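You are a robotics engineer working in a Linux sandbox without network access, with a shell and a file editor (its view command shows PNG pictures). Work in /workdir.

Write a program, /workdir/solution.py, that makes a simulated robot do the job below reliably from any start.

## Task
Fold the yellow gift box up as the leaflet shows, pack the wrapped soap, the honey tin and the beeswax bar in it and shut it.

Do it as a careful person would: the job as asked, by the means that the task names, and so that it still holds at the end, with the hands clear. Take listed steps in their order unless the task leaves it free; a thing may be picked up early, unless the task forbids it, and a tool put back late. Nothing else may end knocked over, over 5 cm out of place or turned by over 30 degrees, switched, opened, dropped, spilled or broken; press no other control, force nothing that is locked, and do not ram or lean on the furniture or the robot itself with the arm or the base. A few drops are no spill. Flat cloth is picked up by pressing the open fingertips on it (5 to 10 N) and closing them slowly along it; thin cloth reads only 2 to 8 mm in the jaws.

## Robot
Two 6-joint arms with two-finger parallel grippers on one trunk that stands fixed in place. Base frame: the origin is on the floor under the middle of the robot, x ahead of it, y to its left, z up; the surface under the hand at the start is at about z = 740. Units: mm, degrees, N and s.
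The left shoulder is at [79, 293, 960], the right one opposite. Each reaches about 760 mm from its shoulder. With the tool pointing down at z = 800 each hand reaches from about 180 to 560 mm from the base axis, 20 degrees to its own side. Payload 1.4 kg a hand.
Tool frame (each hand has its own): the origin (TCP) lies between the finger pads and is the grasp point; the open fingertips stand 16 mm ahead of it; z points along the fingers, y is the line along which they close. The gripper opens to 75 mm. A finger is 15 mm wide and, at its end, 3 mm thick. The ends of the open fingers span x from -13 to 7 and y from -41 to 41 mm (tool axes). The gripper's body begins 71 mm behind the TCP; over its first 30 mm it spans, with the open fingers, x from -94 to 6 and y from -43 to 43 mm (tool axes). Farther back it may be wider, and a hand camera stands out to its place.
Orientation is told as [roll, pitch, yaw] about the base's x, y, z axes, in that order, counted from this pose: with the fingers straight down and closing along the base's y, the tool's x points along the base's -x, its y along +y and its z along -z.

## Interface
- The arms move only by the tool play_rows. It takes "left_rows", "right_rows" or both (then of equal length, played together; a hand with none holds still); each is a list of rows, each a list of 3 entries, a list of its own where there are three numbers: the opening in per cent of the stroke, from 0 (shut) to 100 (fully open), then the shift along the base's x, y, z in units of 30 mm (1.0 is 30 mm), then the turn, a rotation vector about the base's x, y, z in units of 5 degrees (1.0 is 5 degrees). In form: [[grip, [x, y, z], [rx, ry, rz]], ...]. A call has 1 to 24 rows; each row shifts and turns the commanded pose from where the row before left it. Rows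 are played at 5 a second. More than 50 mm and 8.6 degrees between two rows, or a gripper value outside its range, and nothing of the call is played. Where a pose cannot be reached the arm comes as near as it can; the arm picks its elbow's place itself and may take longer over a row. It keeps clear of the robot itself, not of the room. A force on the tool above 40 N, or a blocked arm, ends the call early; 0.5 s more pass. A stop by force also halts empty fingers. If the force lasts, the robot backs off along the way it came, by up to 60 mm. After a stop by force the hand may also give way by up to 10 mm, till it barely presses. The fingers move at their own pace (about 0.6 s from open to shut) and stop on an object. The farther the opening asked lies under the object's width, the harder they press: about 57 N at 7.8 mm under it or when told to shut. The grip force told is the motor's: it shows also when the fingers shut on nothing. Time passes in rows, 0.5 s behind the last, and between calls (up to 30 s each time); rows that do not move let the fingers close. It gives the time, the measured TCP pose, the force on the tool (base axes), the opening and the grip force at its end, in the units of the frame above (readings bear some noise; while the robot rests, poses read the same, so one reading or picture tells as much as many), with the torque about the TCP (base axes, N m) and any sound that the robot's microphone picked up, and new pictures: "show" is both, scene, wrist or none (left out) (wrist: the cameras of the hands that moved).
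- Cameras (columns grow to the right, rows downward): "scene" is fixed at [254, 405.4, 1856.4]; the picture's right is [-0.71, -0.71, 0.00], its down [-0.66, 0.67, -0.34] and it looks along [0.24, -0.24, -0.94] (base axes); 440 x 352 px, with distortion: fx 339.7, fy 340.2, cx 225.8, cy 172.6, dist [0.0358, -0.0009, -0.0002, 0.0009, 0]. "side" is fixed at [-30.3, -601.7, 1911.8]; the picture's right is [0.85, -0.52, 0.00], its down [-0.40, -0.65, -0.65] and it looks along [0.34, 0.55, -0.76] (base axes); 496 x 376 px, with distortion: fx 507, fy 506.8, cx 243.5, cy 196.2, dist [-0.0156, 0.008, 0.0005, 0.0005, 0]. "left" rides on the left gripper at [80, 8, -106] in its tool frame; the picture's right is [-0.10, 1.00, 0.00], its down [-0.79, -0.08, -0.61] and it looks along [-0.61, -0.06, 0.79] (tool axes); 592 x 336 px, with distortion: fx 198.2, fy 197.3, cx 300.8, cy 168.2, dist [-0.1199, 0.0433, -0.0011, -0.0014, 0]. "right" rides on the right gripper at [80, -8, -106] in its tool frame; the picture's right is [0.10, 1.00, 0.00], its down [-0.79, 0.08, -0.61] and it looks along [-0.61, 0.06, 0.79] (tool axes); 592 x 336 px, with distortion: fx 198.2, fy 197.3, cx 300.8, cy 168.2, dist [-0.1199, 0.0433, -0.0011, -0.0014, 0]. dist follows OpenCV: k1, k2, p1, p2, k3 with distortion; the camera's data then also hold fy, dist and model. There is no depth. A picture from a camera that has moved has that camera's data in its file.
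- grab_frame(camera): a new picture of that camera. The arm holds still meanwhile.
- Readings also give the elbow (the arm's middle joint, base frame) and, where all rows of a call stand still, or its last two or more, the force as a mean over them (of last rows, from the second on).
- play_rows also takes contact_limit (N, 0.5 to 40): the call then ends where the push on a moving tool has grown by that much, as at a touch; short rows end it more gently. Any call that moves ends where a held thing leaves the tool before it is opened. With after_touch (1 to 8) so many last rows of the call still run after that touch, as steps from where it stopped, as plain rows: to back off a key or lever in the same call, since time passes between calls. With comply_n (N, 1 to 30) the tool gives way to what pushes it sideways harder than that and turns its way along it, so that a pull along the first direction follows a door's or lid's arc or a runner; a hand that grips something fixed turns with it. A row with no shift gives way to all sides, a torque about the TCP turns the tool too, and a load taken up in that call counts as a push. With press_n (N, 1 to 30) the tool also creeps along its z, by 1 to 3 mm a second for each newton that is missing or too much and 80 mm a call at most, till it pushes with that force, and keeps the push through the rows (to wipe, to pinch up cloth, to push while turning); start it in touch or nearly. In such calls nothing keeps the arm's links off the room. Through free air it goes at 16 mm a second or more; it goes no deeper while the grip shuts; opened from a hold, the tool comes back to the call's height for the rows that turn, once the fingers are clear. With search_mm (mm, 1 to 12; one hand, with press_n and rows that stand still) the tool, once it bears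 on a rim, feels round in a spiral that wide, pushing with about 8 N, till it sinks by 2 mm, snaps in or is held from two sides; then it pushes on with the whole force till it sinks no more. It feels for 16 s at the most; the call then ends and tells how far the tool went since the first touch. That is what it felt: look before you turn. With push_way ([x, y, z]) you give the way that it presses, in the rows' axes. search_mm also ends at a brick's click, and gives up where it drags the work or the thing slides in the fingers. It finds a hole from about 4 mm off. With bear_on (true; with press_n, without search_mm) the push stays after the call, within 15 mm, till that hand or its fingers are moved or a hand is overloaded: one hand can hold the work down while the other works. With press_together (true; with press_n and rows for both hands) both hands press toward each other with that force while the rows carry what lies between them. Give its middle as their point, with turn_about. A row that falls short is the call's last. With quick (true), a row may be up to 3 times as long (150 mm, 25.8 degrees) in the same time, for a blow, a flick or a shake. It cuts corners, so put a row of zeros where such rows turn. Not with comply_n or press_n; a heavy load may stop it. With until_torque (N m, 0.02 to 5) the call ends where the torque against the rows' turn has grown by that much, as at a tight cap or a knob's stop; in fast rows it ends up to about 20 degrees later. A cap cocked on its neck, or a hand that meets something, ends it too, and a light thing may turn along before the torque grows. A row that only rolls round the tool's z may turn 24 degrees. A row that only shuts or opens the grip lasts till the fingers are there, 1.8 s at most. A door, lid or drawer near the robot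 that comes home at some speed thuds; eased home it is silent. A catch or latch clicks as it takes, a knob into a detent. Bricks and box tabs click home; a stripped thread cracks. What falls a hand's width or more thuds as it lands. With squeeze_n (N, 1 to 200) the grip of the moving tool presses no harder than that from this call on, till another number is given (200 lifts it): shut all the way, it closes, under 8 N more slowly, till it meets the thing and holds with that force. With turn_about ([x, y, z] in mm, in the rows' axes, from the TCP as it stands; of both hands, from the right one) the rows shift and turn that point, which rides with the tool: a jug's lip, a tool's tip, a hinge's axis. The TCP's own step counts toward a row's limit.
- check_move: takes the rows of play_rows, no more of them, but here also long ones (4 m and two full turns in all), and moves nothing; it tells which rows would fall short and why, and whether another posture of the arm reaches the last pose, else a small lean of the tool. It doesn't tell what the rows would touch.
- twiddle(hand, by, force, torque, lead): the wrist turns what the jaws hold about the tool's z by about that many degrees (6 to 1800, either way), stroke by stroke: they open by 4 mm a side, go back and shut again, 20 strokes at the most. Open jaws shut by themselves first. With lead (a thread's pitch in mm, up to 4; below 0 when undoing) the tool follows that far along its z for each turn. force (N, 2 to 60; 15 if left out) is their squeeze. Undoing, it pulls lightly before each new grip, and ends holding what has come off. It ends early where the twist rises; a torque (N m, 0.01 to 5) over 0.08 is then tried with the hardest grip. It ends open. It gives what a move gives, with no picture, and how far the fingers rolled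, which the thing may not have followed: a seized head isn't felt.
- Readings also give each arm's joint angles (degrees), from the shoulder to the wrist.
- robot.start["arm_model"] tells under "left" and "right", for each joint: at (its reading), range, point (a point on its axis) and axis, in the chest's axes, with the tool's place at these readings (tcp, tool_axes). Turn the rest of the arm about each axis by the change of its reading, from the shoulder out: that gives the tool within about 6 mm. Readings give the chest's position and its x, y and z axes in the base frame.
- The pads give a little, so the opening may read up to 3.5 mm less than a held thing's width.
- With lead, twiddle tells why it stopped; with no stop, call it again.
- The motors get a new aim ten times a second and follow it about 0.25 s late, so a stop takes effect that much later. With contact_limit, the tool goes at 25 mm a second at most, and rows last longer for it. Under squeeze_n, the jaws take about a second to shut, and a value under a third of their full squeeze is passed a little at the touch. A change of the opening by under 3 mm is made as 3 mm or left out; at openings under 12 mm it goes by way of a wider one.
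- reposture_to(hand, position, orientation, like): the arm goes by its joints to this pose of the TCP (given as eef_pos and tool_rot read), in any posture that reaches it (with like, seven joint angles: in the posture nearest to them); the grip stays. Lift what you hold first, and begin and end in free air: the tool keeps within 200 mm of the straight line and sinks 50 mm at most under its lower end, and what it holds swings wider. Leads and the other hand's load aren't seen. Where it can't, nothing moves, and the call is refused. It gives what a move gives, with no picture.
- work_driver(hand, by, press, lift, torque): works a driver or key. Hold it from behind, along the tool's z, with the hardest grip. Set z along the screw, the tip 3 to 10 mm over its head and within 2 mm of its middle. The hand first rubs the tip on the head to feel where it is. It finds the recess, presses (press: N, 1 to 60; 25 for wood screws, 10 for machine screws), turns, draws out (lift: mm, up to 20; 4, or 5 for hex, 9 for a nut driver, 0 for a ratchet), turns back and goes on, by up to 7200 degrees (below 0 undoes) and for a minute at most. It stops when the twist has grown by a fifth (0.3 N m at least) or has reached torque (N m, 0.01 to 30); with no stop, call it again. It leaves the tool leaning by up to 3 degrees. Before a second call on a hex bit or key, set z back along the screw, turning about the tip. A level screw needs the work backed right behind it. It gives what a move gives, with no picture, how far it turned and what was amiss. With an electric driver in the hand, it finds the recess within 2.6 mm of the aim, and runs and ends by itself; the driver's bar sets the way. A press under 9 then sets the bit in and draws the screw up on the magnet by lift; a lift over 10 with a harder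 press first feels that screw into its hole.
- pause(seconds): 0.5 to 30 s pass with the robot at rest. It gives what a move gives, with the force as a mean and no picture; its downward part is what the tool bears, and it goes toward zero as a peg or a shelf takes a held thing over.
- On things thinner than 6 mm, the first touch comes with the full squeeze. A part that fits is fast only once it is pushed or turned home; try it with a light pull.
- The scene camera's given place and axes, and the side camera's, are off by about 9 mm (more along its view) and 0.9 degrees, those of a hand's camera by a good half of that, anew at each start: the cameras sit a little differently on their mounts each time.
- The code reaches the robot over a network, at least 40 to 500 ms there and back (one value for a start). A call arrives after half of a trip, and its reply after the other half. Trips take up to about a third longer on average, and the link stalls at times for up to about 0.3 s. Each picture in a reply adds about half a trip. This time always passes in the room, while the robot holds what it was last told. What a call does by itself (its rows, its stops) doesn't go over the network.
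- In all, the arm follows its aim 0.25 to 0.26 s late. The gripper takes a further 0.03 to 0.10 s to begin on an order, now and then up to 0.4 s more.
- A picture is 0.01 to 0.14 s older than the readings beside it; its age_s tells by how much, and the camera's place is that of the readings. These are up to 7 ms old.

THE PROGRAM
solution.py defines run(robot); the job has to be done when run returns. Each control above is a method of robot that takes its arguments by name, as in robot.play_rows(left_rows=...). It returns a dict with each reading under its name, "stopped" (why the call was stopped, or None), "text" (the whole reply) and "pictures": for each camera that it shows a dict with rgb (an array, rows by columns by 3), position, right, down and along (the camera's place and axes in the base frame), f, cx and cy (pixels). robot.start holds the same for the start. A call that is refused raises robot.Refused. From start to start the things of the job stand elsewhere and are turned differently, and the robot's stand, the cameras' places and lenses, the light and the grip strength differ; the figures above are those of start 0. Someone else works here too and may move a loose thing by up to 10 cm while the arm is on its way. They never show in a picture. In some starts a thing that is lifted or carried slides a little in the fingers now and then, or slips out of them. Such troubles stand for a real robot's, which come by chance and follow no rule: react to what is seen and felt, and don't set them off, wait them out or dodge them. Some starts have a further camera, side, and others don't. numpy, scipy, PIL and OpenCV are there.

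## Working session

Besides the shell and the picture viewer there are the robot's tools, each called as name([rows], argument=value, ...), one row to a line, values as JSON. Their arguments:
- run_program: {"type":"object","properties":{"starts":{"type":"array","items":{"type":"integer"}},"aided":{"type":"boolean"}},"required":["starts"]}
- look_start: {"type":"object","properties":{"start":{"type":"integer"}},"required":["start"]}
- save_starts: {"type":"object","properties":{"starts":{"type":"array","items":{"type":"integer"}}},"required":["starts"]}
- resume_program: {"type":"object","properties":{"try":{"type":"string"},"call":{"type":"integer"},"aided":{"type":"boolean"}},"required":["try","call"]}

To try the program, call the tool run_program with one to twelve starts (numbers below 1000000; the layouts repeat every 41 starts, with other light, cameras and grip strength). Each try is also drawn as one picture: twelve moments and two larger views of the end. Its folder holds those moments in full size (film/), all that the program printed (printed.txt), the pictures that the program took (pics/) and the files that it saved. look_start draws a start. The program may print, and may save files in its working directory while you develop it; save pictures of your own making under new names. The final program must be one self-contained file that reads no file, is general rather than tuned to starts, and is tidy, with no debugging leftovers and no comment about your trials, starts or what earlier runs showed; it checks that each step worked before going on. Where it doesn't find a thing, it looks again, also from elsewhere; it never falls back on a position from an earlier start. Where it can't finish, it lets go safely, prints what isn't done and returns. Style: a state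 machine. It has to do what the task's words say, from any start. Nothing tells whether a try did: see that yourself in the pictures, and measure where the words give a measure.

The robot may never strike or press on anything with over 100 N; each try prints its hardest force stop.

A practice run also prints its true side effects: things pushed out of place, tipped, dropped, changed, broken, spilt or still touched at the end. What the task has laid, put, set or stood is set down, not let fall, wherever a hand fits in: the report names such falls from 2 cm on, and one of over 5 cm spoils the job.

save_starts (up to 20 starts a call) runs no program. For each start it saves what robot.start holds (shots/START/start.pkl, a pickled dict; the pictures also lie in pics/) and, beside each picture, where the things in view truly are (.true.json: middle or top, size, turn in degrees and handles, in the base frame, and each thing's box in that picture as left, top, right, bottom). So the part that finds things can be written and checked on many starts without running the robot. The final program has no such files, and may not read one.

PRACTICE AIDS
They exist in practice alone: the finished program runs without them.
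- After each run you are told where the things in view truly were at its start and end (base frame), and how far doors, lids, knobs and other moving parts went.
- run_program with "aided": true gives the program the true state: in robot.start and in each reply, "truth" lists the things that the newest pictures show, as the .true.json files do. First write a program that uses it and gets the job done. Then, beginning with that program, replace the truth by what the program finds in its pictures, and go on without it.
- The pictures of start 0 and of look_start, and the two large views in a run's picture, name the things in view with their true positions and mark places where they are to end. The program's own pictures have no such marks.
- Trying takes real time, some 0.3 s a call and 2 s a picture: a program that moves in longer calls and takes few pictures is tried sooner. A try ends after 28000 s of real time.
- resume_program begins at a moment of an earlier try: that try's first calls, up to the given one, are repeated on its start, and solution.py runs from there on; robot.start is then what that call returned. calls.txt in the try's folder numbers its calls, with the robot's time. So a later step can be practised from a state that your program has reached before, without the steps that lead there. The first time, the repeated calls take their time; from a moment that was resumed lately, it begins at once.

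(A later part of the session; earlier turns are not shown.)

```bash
        self.let_go(holder)
        self.end(-holder, back=64)

    def side_station(self, side):
        """The other hand brings the box to where this one can do the ears and the flap of its side."""
        def tasks(holder, grip):
            path, tipping = self.tipped_tasks(holder, grip, crease_flap, FLAP_TILTS)
            ears = [sided(fold_ear, side, self.belief.folds, wall) for wall in self.open_ears(side)]
            return tipping + [Task(side, part, grip) for part in (path.stage(3), *ears)]

        self.station([-side], "front", tasks)

    def fold_ears(self, side):
        self.side_station(side)
        self.bear_down(-side, 8)
        for wall in self.open_ears(side):
            self.follow(side, self.begin(side, fold_ear, wall))
            self.end(side, **{f"{SIDE[side]}{wall} ear": 75})

    def crease_flap(self, side):
        self.side_station(side)
        bend = self.take_tipped(side, crease_flap, FLAP_TILTS)
        self.bear_down(-side, 6)
        self.follow(side, bend)
        self.expect(2, **{SIDE[side] + "top": 1, SIDE[side] + "inner": 1})
        self.end(side, **{SIDE[side] + "outer": 30})

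    def roll_wall(self, side):
        folds, first = self.belief.folds, not self.latched
        rolls = {s: sided(roll_wall, s, folds) for s in HAND}
        if first:
            ear = sided(hold_back_ear, -side, folds)
            tasks = [Task(-side, ear), Task(side, rolls[side], ear[-1]), Task(-side, rolls[-side], rolls[side][-1])]
            if self.holds[side] != "front" or self.planner.comfort_here(tasks) < 6:
                self.station([side], "front", lambda holder, grip: [Task(-side, ear.stage(0), grip), *tasks])
            ear = self.hold(-side, "ear", hold_back_ear)
            self.expect(2, back=68, **{SIDE[-side] + "back ear": UPRIGHT})
        else:
            self.station([-side], "wall", lambda holder, grip: [Task(side, rolls[side], grip)])
            self.bear_down(-side, 6)
        path, clicks = self.begin(side, roll_wall), self.rig.clicks
        self.follow(side, path.stage(0))
        if first:
            self.follow(-side, ear.stage(1))
        self.follow(side, path.stage(1))
        for force in (20, 25):
            if self.rig.clicks == clicks:
                self.follow(side, [self.held(side).then(force=-force * Z, dwell=0.6)])
        self.expect(1 if self.rig.clicks > clicks else 8, front=UPRIGHT, back=UPRIGHT,
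                    **{SIDE[side] + name: angle for name, angle in LATCHED.items()})
        if self.rig.clicks == clicks:
            raise Trouble("the tab did not click")
        self.latched.add(side)
        self.follow(side, path.stage(2))
        self.holds[side] = "wall" if first else "latch"
        self.belief.loosen("lid", 4)
        self.let_go(-side)

    def find_good(self, good):
        """Looks for a good with the fixed cameras, and then with a hand's camera from above."""
        lookouts = [None, PARKED[RIGHT]] + [inverse(RIGHT, vec(x, y, TABLE + 230), leaning(0, 25))
                                            for x, y in ((450, -300), (560, -150), (430, -20), (330, -200))]
        for q in lookouts:
            if q is not None:
                self.travel(RIGHT, q)
            if good in self.note_goods([self.rig.view(name) for name in (*self.rig.fixed_cameras, "right")]):
                return True
        return False

    def support_at(self, place):
        if self.board is None:
            return BOARD_SIZE[2]
        on_board = (np.abs((vec(*place[:2], 0) - vec(*self.board[:2], 0)) @ rot(self.board[2] * Z)) < BOARD_SIZE / 2)
        return BOARD_SIZE[2] * on_board.all()

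    def best_pick(self, good, place, leans):
        """(leeway, hand, good's frame, lean) of the most comfortable grip on a good."""
        turns = np.arange(0, 360, 15 if good.round else 180)
        frames = place + np.outer(turns, Z)
        others = np.array([spot for other, spot in self.spots.items() if other is not good] or [[0, 0, 0]])
        card = placed(self.belief.place, np.vstack(panel_points(self.belief.folds, "cloud")))
        best = (-np.inf,)
        for side, lean in itertools.product((RIGHT, LEFT), leans):
            path = pick_good(good, self.support_at(place), lean)
            score = np.min([self.planner.leeway(side, move, frames) for move in path], 0)
            spheres = self.planner.spheres(side, path[2], frames)
            room = np.minimum(apart(spheres, (card, np.zeros(len(card)))),
                              self.planner.clearance(*spheres, skip=("board", good)) + 8)
            score = np.minimum(np.minimum(score, 15), room) - 5 * (side == LEFT) * (score > 6)
            best = max(best, (score.max(), side, int(score.argmax()), lean))
        return best[0], best[1], frames[best[2]], best[3]

    def pack(self, good):
        def tasks(holder, grip):
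            return [Task(RIGHT, set_good(g, vec(*g.berth), PACK_LEAN, PACK_HEIGHT)) for g in GOODS]

        if self.planner.comfort_here(tasks(None, None)) < 6:
            self.station(sorted(HAND, key=lambda side: not self.holds[side]), "wall", tasks)
        for side in HAND:
            self.let_go(side)
        if good not in self.spots and not self.find_good(good):
            if self.seen_inside(good):
                return self.packed.add(good)
            raise Trouble(f"the {good.name} is not to be seen")
        score, side, frame, lean = self.best_pick(good, self.spots[good], [PACK_LEAN])
        direct = score > 2 and side == RIGHT
        if not direct:
            score, side, frame, lean = self.best_pick(good, self.spots[good], (0, 15, 45, 55, 62))
        frame = self.pick(good, side, frame, lean)
        if direct:
            self.put(good, side, set_good(good, vec(*good.berth), lean, PACK_HEIGHT), None)
            self.packed.add(good)
        else:
            self.shuttle(good, side, frame, lean)

    def pick(self, good, side, frame, lean):
        """Looks at a good from close by, and takes it."""
        support = self.support_at(frame)
        path = pick_good(good, support, lean)
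        self.go_to(side, path, frame)
        view = self.rig.view(HAND[side])
        spots = [spot for spot in spot_good(good, view, self.belief.camera(view), TABLE + support)
                 if norm(spot[1][:2] - frame[:2]) < 35]
        del self.spots[good], self.planner.solids[good]
        if not spots:
            raise Shifted(f"the {good.name} has been moved")
        seen = min(spots, key=lambda spot: spot[0])[1]
        turn = 0 if good.round else (seen[2] - frame[2] + 90) % 180 - 90
        if abs(turn) > 15:
            self.note_spot(good, seen)
            raise Shifted(f"the {good.name} has been turned")
        frame = vec(*seen[:2], frame[2] + turn)
        self.engaged.add(side)
        self.follow(side, path, frame)
        self.load = side, set_good(good, support * Z, lean, 100), frame
        self.engaged.discard(side)
        return frame

    def put(self, good, side, path, place):
        """Sets the carried good down along a path in the frame at this place, or in the box."""
        self.go_to(side, path, self.belief.place if place is None else place)
        if place is None:
            self.look([side])
        self.engaged.add(side)
        self.follow(side, path.stage(0), place)
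        self.load = None
        self.follow(side, path.stage(1), place)
        self.engaged.discard(side)

    def shuttle(self, good, side, frame, lean):
        """Sets a good that was hard to reach down where the right hand can take it well."""
        middle = frame if self.board is None else self.board
        places = [vec(*placed(middle, vec(0, y, 0)[None])[0, :2], yaw)
                  for y in range(-100, 101, 25) for yaw in range(-90, 91, 30)]
        places += [vec(x, y, yaw) for x in (380, 450) for y in (-300, -200, -100) for yaw in (-30, 0, 30)]
        card = np.vstack(self.belief.rims())

        def comfort(place):
            support = self.support_at(place)
            body = block(place, good.length + 20, good.width + 50, 20)
            free = min(self.planner.clearance(body, skip=("board",) * bool(support)), norm(card[:, None] - body).min() - 30)
            moves = [(side, move) for move in set_good(good, support * Z, lean, 100)[:3:2]]
            moves += [(RIGHT, move) for move in pick_good(good, support, PACK_LEAN)[:3:2]]
            if free < 0 or body[:, 0].min() < self.planner.table_edge:
                return -np.inf
            return min(12, *(self.planner.leeway(s, move, place) for s, move in moves)) - norm(place - frame) / 200

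        place = max(places, key=comfort)
        self.put(good, side, set_good(good, self.support_at(place) * Z, lean, 100), place)
        self.note_spot(good, place)

    def seen_inside(self, good):
        path = set_good(good, vec(0, 0, CARD), PACK_LEAN, PACK_HEIGHT + 30)
        self.go_to(RIGHT, [path[0].then(gap=STROKE)], self.belief.place)
        views = [self.rig.view(name) for name in (*self.rig.fixed_cameras, "right")]
        return any(norm(place[:2] - self.belief.place[:2]) < 70 for view in views for height in (CARD, 20)
                   for _, place in spot_good(good, view, self.belief.camera(view), TABLE + height))

    def lid_station(self, holders, operations):
        """A holder brings the box to where the other hand can do the first of these, or all of them."""
        folds = self.belief.folds
        later = {**folds, "tuck": max(folds["tuck"], 78), "lid": -15}
        for count in range(len(operations), 0, -1):
            def tasks(holder, grip):
                return [Task(-holder, sided(operation, -holder, later if k else folds), grip)
                        for k, operation in enumerate(operations[:count])]
            try:
                holder = self.station(holders, "wall", tasks, [{"lid": -50}] * (crease_tuck in operations))
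            except Trouble:
                if count == 1 or self.engaged - {side for side in HAND if self.holds[side]}:
                    raise
            else:
                self.bear_down(holder, 6)
                return -holder

    def crease_tuck(self):
        side = self.lid_station([LEFT], [crease_tuck, fold_wing])
        self.follow(side, self.begin(side, crease_tuck))
        self.end(side, lid=-16, tuck=80)

    def fold_wing(self, side):
        last = self.belief.folds[SIDE[-side] + "wing"] >= 82
        self.lid_station([-side], [fold_wing] + [shut_lid] * last)
        self.follow(side, self.begin(side, fold_wing))
        self.belief.loosen("lid", 4)
        self.end(side, **{SIDE[side] + "wing": 95})

    def shut_lid(self):
        side = self.lid_station(sorted(HAND, key=lambda side: not self.holds[side]), [shut_lid])
        path = self.begin(side, shut_lid)
        self.follow(side, path.stage(0))
        self.holds[-side] = None
        way_out = release(self.held(-side), 100)
        self.follow(-side, way_out.to(way_out[-1].point + vec(0, -side * 70, 40)))
        self.engaged.discard(-side)
        self.follow(side, path.stage(1))
        self.expect(2, tuck=92, **{SIDE[s] + "wing": 92 for s in HAND})
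        self.belief.loosen("place", (8, 8, 4))
        self.end(side, lid=90)

    def press_lid(self):
        side = max(HAND, key=lambda s: self.planner.comfort_here([Task(s, sided(press_lid, s, self.belief.folds))]))
        self.follow(side, self.begin(side, press_lid))
        self.end(side, lid=90)

    def finish(self):
        self.park()
        self.look(check=["lid"])
        self.finished = self.belief.folds["lid"] >= 86


def run(robot):
    Job(robot).run()
E
python3 - <<'E'
s=open('/workdir/src/a_geom.py').read()
s=s.replace("import itertools\nimport math\n","import collections\nimport enum\nimport functools\nimport itertools\nimport math\n")
s=s.replace('''

# ----------------------------------------------------------------------------------- the arms''','''

def block(place, length, width, height):
    """The corners of a block that stands at a place."""
    return placed(place, np.array(list(itertools.product((-length / 2, length / 2), (-width / 2, width / 2),
                                                         (0, height)))))


# ----------------------------------------------------------------------------------- the arms''')
open('/workdir/src/a_geom.py','w').write(s)
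s=open('/workdir/src/d_ops.py').read()
s=s.replace('''def grip_flat(''','''FRONT_PRESS = (33, 25, leaning(-85, 45), 22)
BACK_PRESS = (0, 140, slanted(20, -16, 58), 18)


def grip_flat(''')
open('/workdir/src/d_ops.py','w').write(s)
s=open('/workdir/src/b_vision.py').read()
s=s.replace('''def spot_leaflet''','''def spot_board(view, camera, goods):
    """The place of the pale board, near the goods that have been seen."""
    if not goods:
        return None
    middle, cell, half = np.mean(goods, 0)[:2], 5, 36
    steps = np.arange(-half - 30, half + 31) * cell
    ground = np.stack(np.meshgrid(steps, steps, [0]), -1)[:, :, 0] + vec(*middle, TABLE + BOARD_SIZE[2])
    u, v = np.moveaxis(view.project(camera, ground), -1, 0)
    colour, known = sample(view.yellow + view.warm, u, v), sample(view.usable, u, v) > 0.9
    if known.sum() < 100:
        return None
    evidence = np.float32(np.clip((np.median(colour[known]) - 0.13 - colour) / 0.08, -1, 1) * known)
    for place in goods:
        evidence[norm(ground[..., :2] - place[:2]) < 42] = 1
    best = (-np.inf,)
    for yaw in range(0, 180, 3):
        corners = block((0, 0, yaw), *BOARD_SIZE)[[0, 2, 6, 4], :2]
        shape = cv2.fillPoly(np.zeros((2 * half + 1,) * 2, np.float32), [np.int32((corners / cell + half) * 8)], 1, shift=3)
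        _, score, _, spot = cv2.minMaxLoc(cv2.matchTemplate(evidence, 2 * shape - grown(shape, 3), cv2.TM_CCORR))
        best = max(best, (score, *(middle + steps[np.add(spot, half)]), yaw))
    return vec(*best[1:])


def spot_leaflet''')
open('/workdir/src/b_vision.py','w').write(s)
E
cat > mk.sh <<'E'
#!/bin/bash
# ./mk.sh            final build;  ./mk.sh dev "CAP=200"   adds the logging harness
cat src/a_geom.py src/b_vision.py src/c_motion.py src/d_ops.py src/e_job.py > build.py
if [ "$1" = dev ]; then { cat build.py; echo; echo "CAP=1e9;SAVE=True;RESUME=None"; echo "$2"; cat dev.py; } > solution.py; else cp build.py solution.py; fi
python3 -m py_compile solution.py && wc -l solution.py
E
chmod +x mk.sh; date
```

```text
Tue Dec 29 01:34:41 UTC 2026
```

```bash
cd /workdir && ls && wc -l src/* && cat mk.sh
```

```text
b.sh
c30.py
cal1.pkl
cal1.py
cal2.pkl
cal2.py
cal3.py
dry.py
dump0.py
e1.py
e10.py
e11.py
e12.py
e13.py
e14.py
e15.py
e16.py
e17.py
e18.py
e19.py
e2.py
e20.py
e21.py
e22.py
e23.py
e24.py
e25.py
e26.py
e27.py
e28.py
e3.py
e4.py
e5.py
e6.py
e7.py
e8.py
e9.py
fing.pkl
fing.py
fr.py
geo0.py
handview.py
kin.py
lay.py
leaf.py
mk.sh
mont.py
o1.py
o2.py
o3.py
o4.py
o5.py
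o6.py
o7.py
o8.py
outl.py
outl2.py
pics
reach.py
runs
shots
slot.py
solution.py
src
start0
stiff.py
t1.py
t2.py
t3.py
t4.py
tri.py
tv.py
v
v1.py
xbox.py
xcal.py
xlib.py
xlib2.py
xops.py
xvec.py
   316 src/a_geom.py
   443 src/b_vision.py
   397 src/c_motion.py
   306 src/d_ops.py
   727 src/e_job.py
  2189 total
#!/bin/bash
# ./mk.sh            final build;  ./mk.sh dev "CAP=200"   adds the logging harness
cat src/a_geom.py src/b_vision.py src/c_motion.py src/d_ops.py src/e_job.py > build.py
if [ "$1" = dev ]; then { cat build.py; echo; echo "CAP=1e9;SAVE=True;RESUME=None"; echo "$2"; cat dev.py; } > solution.py; else cp build.py solution.py; fi
python3 -m py_compile solution.py && wc -l solution.py
```

```bash
cd /workdir && cat src/a_geom.py
```

```text
"""Folds the yellow gift box up, packs the soap, the wax and the tin in it and shuts it.

The program is a state machine (class Job, at the end). One hand holds the card while the other
makes a fold; after each fold the cameras measure the box, and the next state follows from that.

Units are mm, degrees, N and s. The box's frame lies on the table under the middle of its floor,
with x toward the lid and y to the left.
"""
import collections
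import enum
import functools
import itertools
import math
from dataclasses import dataclass, replace

import cv2
import numpy as np
from scipy.linalg import block_diag
from scipy.spatial import ConvexHull, cKDTree

X, Y, Z = np.eye(3)
LEFT, RIGHT = 1, -1
HAND = {LEFT: "left", RIGHT: "right"}
TABLE = 740.0


class Trouble(Exception):
    """A step did not go as planned; the hands have to let go and the box has to be looked at."""


class Shifted(Exception):
    """A thing is no longer where the step was planned for."""


# ---------------------------------------------------------------------------------- rotations

DOWN = np.diag([-1.0, 1.0, -1.0])


def vec(*values):
    return np.array(values, float)


def norm(v):
    return np.linalg.norm(v, axis=-1)


def dot(a, b):
    return (a * b).sum(-1)


def cos(degrees):
    return np.cos(np.radians(degrees))


def sin(degrees):
    return np.sin(np.radians(degrees))


def atan2(y, x):
    return np.degrees(np.arctan2(y, x))


def rot(vector):
    return cv2.Rodrigues(np.radians(np.asarray(vector, float)))[0]


def rotvec(axes):
    return np.degrees(cv2.Rodrigues(np.ascontiguousarray(axes))[0].ravel())


def blend(first, second, share):
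    return rot(rotvec(second @ first.T) * np.clip(share, 0, 1)) @ first


def from_rpy(rpy):
    return rot(rpy[2] * Z) @ rot(rpy[1] * Y) @ rot(rpy[0] * X) @ DOWN


def leaning(heading, angle, yaw=0):
    """Tool axes, turned by yaw and then leaned so that the fingers point toward the heading."""
    return rot(angle * vec(sin(heading), -cos(heading), 0)) @ rot(yaw * Z) @ DOWN


def slanted(along_x, along_y, yaw):
    """Tool axes with the fingers slanted by these angles toward x and toward y."""
    x, y = np.tan(np.radians([along_x, along_y]))
    return leaning(atan2(y, x), atan2(math.hypot(x, y), 1), yaw)


def table_frame(place):
    """Axes and origin of one or many places (x, y, yaw) on the table."""
    x, y, yaw = np.moveaxis(np.asarray(place, float), -1, 0)
    c, s, zero = cos(yaw), sin(yaw), 0 * yaw
    axes = np.stack([c, -s, zero, s, c, zero, zero, zero, zero + 1], -1)
    return axes.reshape(*yaw.shape, 3, 3), np.stack([x, y, zero + TABLE], -1)


def placed(place, points):
    """Points of a frame that stands at one or many places, in the base frame."""
    axes, origin = table_frame(place)
    return points @ np.swapaxes(axes, -1, -2) + origin[..., None, :]


def block(place, length, width, height):
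    """The corners of a block that stands at a place."""
    return placed(place, np.array(list(itertools.product((-length / 2, length / 2), (-width / 2, width / 2),
                                                         (0, height)))))


# ----------------------------------------------------------------------------------- the arms
# The joints are azimuth, shoulder, elbow, wrist pitch, wrist roll and spin. All functions here
# take any number of postures at once.

UPPER_ARM, FOREARM, WRIST, ELBOW_BEND = 264.0, 252.2, 73.8, 13.76
WRIST_TO_TCP = vec(44, 0, 166.5)
LOWEST, HIGHEST = vec(-140, -88, 25, -88, -88, -118), vec(140, 118, 175, 88, 88, 118)
STIFFNESS = vec(80, 80, 80, 12, 10, 10)
FRICTION = vec(0.14, 0.34, 0.19, 0.19, 0.19, 0.19)
LINK_MASS = vec(1.47, 0.98, 0.47, 0.4, 0.7)
TIP = vec(0, 0, 16)
STROKE = 75.0

# Spheres round the hand: x, y, z, radius, and how far each moves in y with the opening.
HAND_SPHERES = np.array(
    [(-44, 0, z, 32, 0) for z in (-190, -160, -130, -105)]
    + [(x, y, -82, 27, 0) for x in (-76, -44, -12) for y in (-25, 25)]
    + [(x, 0, -117, 12, 0) for x in (0, 26, 52)] + [(80, y, -115, 22, 0) for y in (-14, 14)]
    + [(x, s * y, z, r, s / 2) for s in (-1, 1)
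       for x, y, z, r in ((0, 2, 8, 9), (-6, 4, -12, 13), (-14, 9, -36, 19), (-12, 10, -60, 17),
                          (-46, 10, -60, 17), (-78, 10, -64, 17))], float)


def shoulder_of(side):
    return vec(60, 300 * side, 960)


class Posture:
    """Where an arm's joints, their axes and its tool lie at the joint angles q."""

    def __init__(self, side, q):
        azimuth, shoulder, elbow, pitch, roll, spin = np.moveaxis(np.asarray(q)[..., None], -2, 0)
        out, across = cos(azimuth) * X + sin(azimuth) * Y, cos(azimuth) * Y - sin(azimuth) * X

        def raised(angle):
            return sin(angle) * out + cos(angle) * Z

        link, roll_axis = raised(shoulder + elbow + pitch), raised(shoulder + elbow + pitch - 90)
        fingers = cos(roll) * link + sin(roll) * across
        sideways = cos(roll) * across - sin(roll) * link
        base = shoulder_of(side) + 0 * out
        upper = base + 20 * out
        middle = upper + UPPER_ARM * raised(shoulder)
        lower = middle + FOREARM * raised(shoulder + elbow - ELBOW_BEND)
        wrist = lower + WRIST * link
        self.points = np.stack([base, upper, middle, lower, wrist, wrist], -2)
        self.hinges = np.stack([Z + 0 * out, across, across, across, roll_axis, -fingers], -2)
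        self.axes = np.stack([-cos(spin) * roll_axis - sin(spin) * sideways,
                              cos(spin) * sideways - sin(spin) * roll_axis, fingers], -1)
        self.tcp = wrist + self.axes @ WRIST_TO_TCP

    def torques(self, point, force):
        """Joint torques (N m) of a force that acts at a point."""
        lever = point[..., None, :] - self.points
        return dot(np.cross(lever, force[..., None, :]), self.hinges) / 1000

    def weight_torques(self):
        p = np.moveaxis(self.points, -2, 0)
        centres = ((p[1] + p[2]) / 2, (p[2] + p[3]) / 2, 0.4 * p[3] + 0.6 * p[4], p[4],
                   p[4] + 70 * self.axes[..., 2])
        return sum(self.torques(centre, -9.81 * mass * Z) * (np.arange(6) <= link + 1)
                   for link, (centre, mass) in enumerate(zip(centres, LINK_MASS)))

    def spheres(self, gap):
        """Centres and radii of spheres that cover the arm and its hand."""
        p = np.moveaxis(self.points, -2, 0)
        motor = p[4] + 65 * self.hinges[..., 4, :]
        links = [(a + share * (b - a), radius)
                 for a, b, radius, count in ((p[1], p[2], 45, 4), (p[2], p[3], 40, 6),
                                             (p[3], p[4], 38, 2), (p[4], motor, 35, 2))
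                 for share in np.arange(1, count + 1) / count]
        hand = HAND_SPHERES[:, :3] + np.asarray(gap)[..., None, None] * HAND_SPHERES[:, 4:] * Y
        hand = hand @ np.swapaxes(self.axes, -1, -2) + self.tcp[..., None, :]
        centres = np.concatenate([np.stack([c for c, _ in links], -2), hand], -2)
        return centres, np.r_[[r for _, r in links], HAND_SPHERES[:, 3]]


def elbow_angles(out, up):
    """Shoulder and elbow angles that put the forearm's end so far out and up."""
    span = np.minimum(np.hypot(out, up), UPPER_ARM + FOREARM)
    corner = (UPPER_ARM ** 2 + span ** 2 - FOREARM ** 2) / (2 * UPPER_ARM * span)
    shoulder = atan2(out, up) - np.degrees(np.arccos(np.clip(corner, -1, 1)))
    forearm = atan2(out - UPPER_ARM * sin(shoulder), up - UPPER_ARM * cos(shoulder))
    return shoulder, forearm - shoulder + ELBOW_BEND


def inverse(side, tcp, axes):
    wrist = tcp - axes @ WRIST_TO_TCP - shoulder_of(side)
    azimuth = atan2(wrist[..., 1], wrist[..., 0])
    out = cos(azimuth)[..., None] * X + sin(azimuth)[..., None] * Y
    fingers, thumb = axes[..., 2], axes[..., 0]
    lean = atan2(-dot(fingers, out), -fingers[..., 2])
    roll = np.degrees(np.arcsin(np.clip(dot(fingers, np.cross(Z, out)), -1, 1)))
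    shoulder, elbow = elbow_angles(dot(wrist, out) + WRIST * sin(lean) - 20,
                                   wrist[..., 2] + WRIST * cos(lean))
    unspun = sin(lean)[..., None] * Z - cos(lean)[..., None] * out
    spin = -atan2(dot(np.cross(unspun, thumb), fingers), dot(unspun, thumb))
    return np.stack([azimuth, shoulder, elbow, lean + 180 - shoulder - elbow, roll, spin], -1)


def leeway(side, q):
    """Degrees left to the nearest joint limit, or to the robot's platform under the wrist."""
    wrist = Posture(side, q).points[..., 3:5, :]
    platform = np.hypot(np.maximum(wrist[..., 0] - 140, 0), np.maximum(wrist[..., 2] - 890, 0))
    return np.minimum(np.minimum(q - LOWEST, HIGHEST - q).min(-1), (platform.min(-1) - 45) / 2)


def lifted(q, height):
    """The posture q with the hand raised and drawn in a little."""
    forearm = q[1] + q[2] - ELBOW_BEND
    shoulder, elbow = elbow_angles(UPPER_ARM * sin(q[1]) + FOREARM * sin(forearm) - 0.35 * height,
                                   UPPER_ARM * cos(q[1]) + FOREARM * cos(forearm) + height)
    return np.clip(vec(q[0], shoulder, elbow, q[1:4].sum() - shoulder - elbow, q[4], q[5]),
                   LOWEST + 4, HIGHEST - 4)


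# ------------------------------------------------------------------------------------ the box

CARD = 3.0
WALL_X, WALL_Y, RIM = 51.5, 88.3, 73.0
SIDE = {LEFT: "left ", RIGHT: "right "}


class Panel:
    """A panel of the flat blank, hinged to its parent along a line through `pivot`."""

    def __init__(self, parent, pivot, outward, outline):
        self.parent, self.pivot, self.hinge = parent, vec(*pivot, 0), np.cross(vec(*outward, 0), Z)
        corners = np.c_[outline, np.zeros(len(outline))]
        if np.cross(corners, np.roll(corners, -1, 0))[:, 2].sum() < 0:
            corners = corners[::-1]
        rim, edge, normals = [], [], []
        for a, b in zip(corners, np.roll(corners, -1, 0)):
            length = norm(b - a)
            rim += list(np.linspace(a, b, math.ceil(length / 14), endpoint=False))
            for s in np.arange(3, length - 2, 6):
                edge.append(a + (b - a) * s / length)
                normals.append(np.cross(b - a, Z) / length)
        self.rim, self.edge, self.normals = np.array(rim), np.array(edge), np.array(normals)
        spans = [np.arange(low + 7, high, 14) for low, high in zip(corners.min(0), corners.max(0))]
        contour = np.float32(corners[:, :2])
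        inner = [(x, y, 0) for x in spans[0] for y in spans[1]
                 if cv2.pointPolygonTest(contour, (x, y), False) > 0]
        self.cloud = np.array(rim + inner)


def cut_blank():
    def both(half):
        return half + [(x, -y) for x, y in half[::-1]]

    panels = {
        "floor": Panel(None, (0, 0), (1, 0), both([(-WALL_X, WALL_Y), (WALL_X, WALL_Y)])),
        "front": Panel("floor", (-WALL_X, 0), (-1, 0),
                       both([(-WALL_X, 84.9), (-125, 84.9), (-125, 10), (-116, 4)])),
        "back": Panel("floor", (WALL_X, 0), (1, 0), both([(WALL_X, 84.9), (124.7, 84.9)])),
        "lid": Panel("back", (124.7, 0), (1, 0), both([(124.7, 77), (224, 77)])),
        "tuck": Panel("lid", (224, 0), (1, 0), both([(224, 73.5), (277, 71), (287, 63), (291, 52)])),
    }
    ear = [(53.5, 84.9), (53.5, 126), (58, 132), (106, 132), (121.8, 108), (122.5, 84.9)]
    wing = [(127, 77), (127, 86), (137, 111), (153, 130), (168, 140.5), (186, 141.5), (193, 140),
            (214, 80), (215, 77)]
    for side, prefix in SIDE.items():
        for name, parent, hinge, outline in (
                ("front ear", "front", 84.9, [(-x, y) for x, y in ear]),
                ("back ear", "back", 84.9, ear),
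                ("wing", "lid", 77, wing),
                ("outer", "floor", WALL_Y, [(-52.5, WALL_Y), (52.5, WALL_Y), (52.5, 161.4), (-52.5, 161.4)]),
                ("top", prefix + "outer", 161.4, [(-52.5, 161.4), (52.5, 161.4), (52.5, 168.1), (-52.5, 168.1)]),
                ("inner", prefix + "top", 168.1, [(-48.3, 168.1), (48.3, 168.1), (46, 240), (-46, 240)])):
            panels[prefix + name] = Panel(parent, (0, side * hinge), (0, side),
                                          [(x, side * y) for x, y in outline])
    return panels


PANELS = cut_blank()
FOLDS = [name for name in PANELS if name != "floor"]


def lineage(name):
    """The folds that carry a panel, from its own down to the floor."""
    return [] if name == "floor" else [name] + lineage(PANELS[name].parent)


def panel_frame(folds, name):
    """Turn and shift that take a panel from the flat blank to its place in the box's frame."""
    axes, shift = np.eye(3), np.zeros(3)
    for fold in lineage(name):
        panel = PANELS[fold]
        turn = rot(panel.hinge * folds.get(fold, 0))
        axes, shift = turn @ axes, turn @ (shift - panel.pivot) + panel.pivot
    return axes, shift + CARD / 2 * Z


def on_panel(folds, name, x, y, inward=0):
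    axes, shift = panel_frame(folds, name)
    return axes @ vec(x, y, inward) + shift


def panel_normal(folds, name):
    return panel_frame(folds, name)[0][:, 2]


def panel_points(folds, part):
    """For each panel its `rim` or `cloud` points in the box's frame."""
    frames = ((getattr(panel, part), *panel_frame(folds, name)) for name, panel in PANELS.items())
    return [points @ axes.T + shift for points, axes, shift in frames]
```

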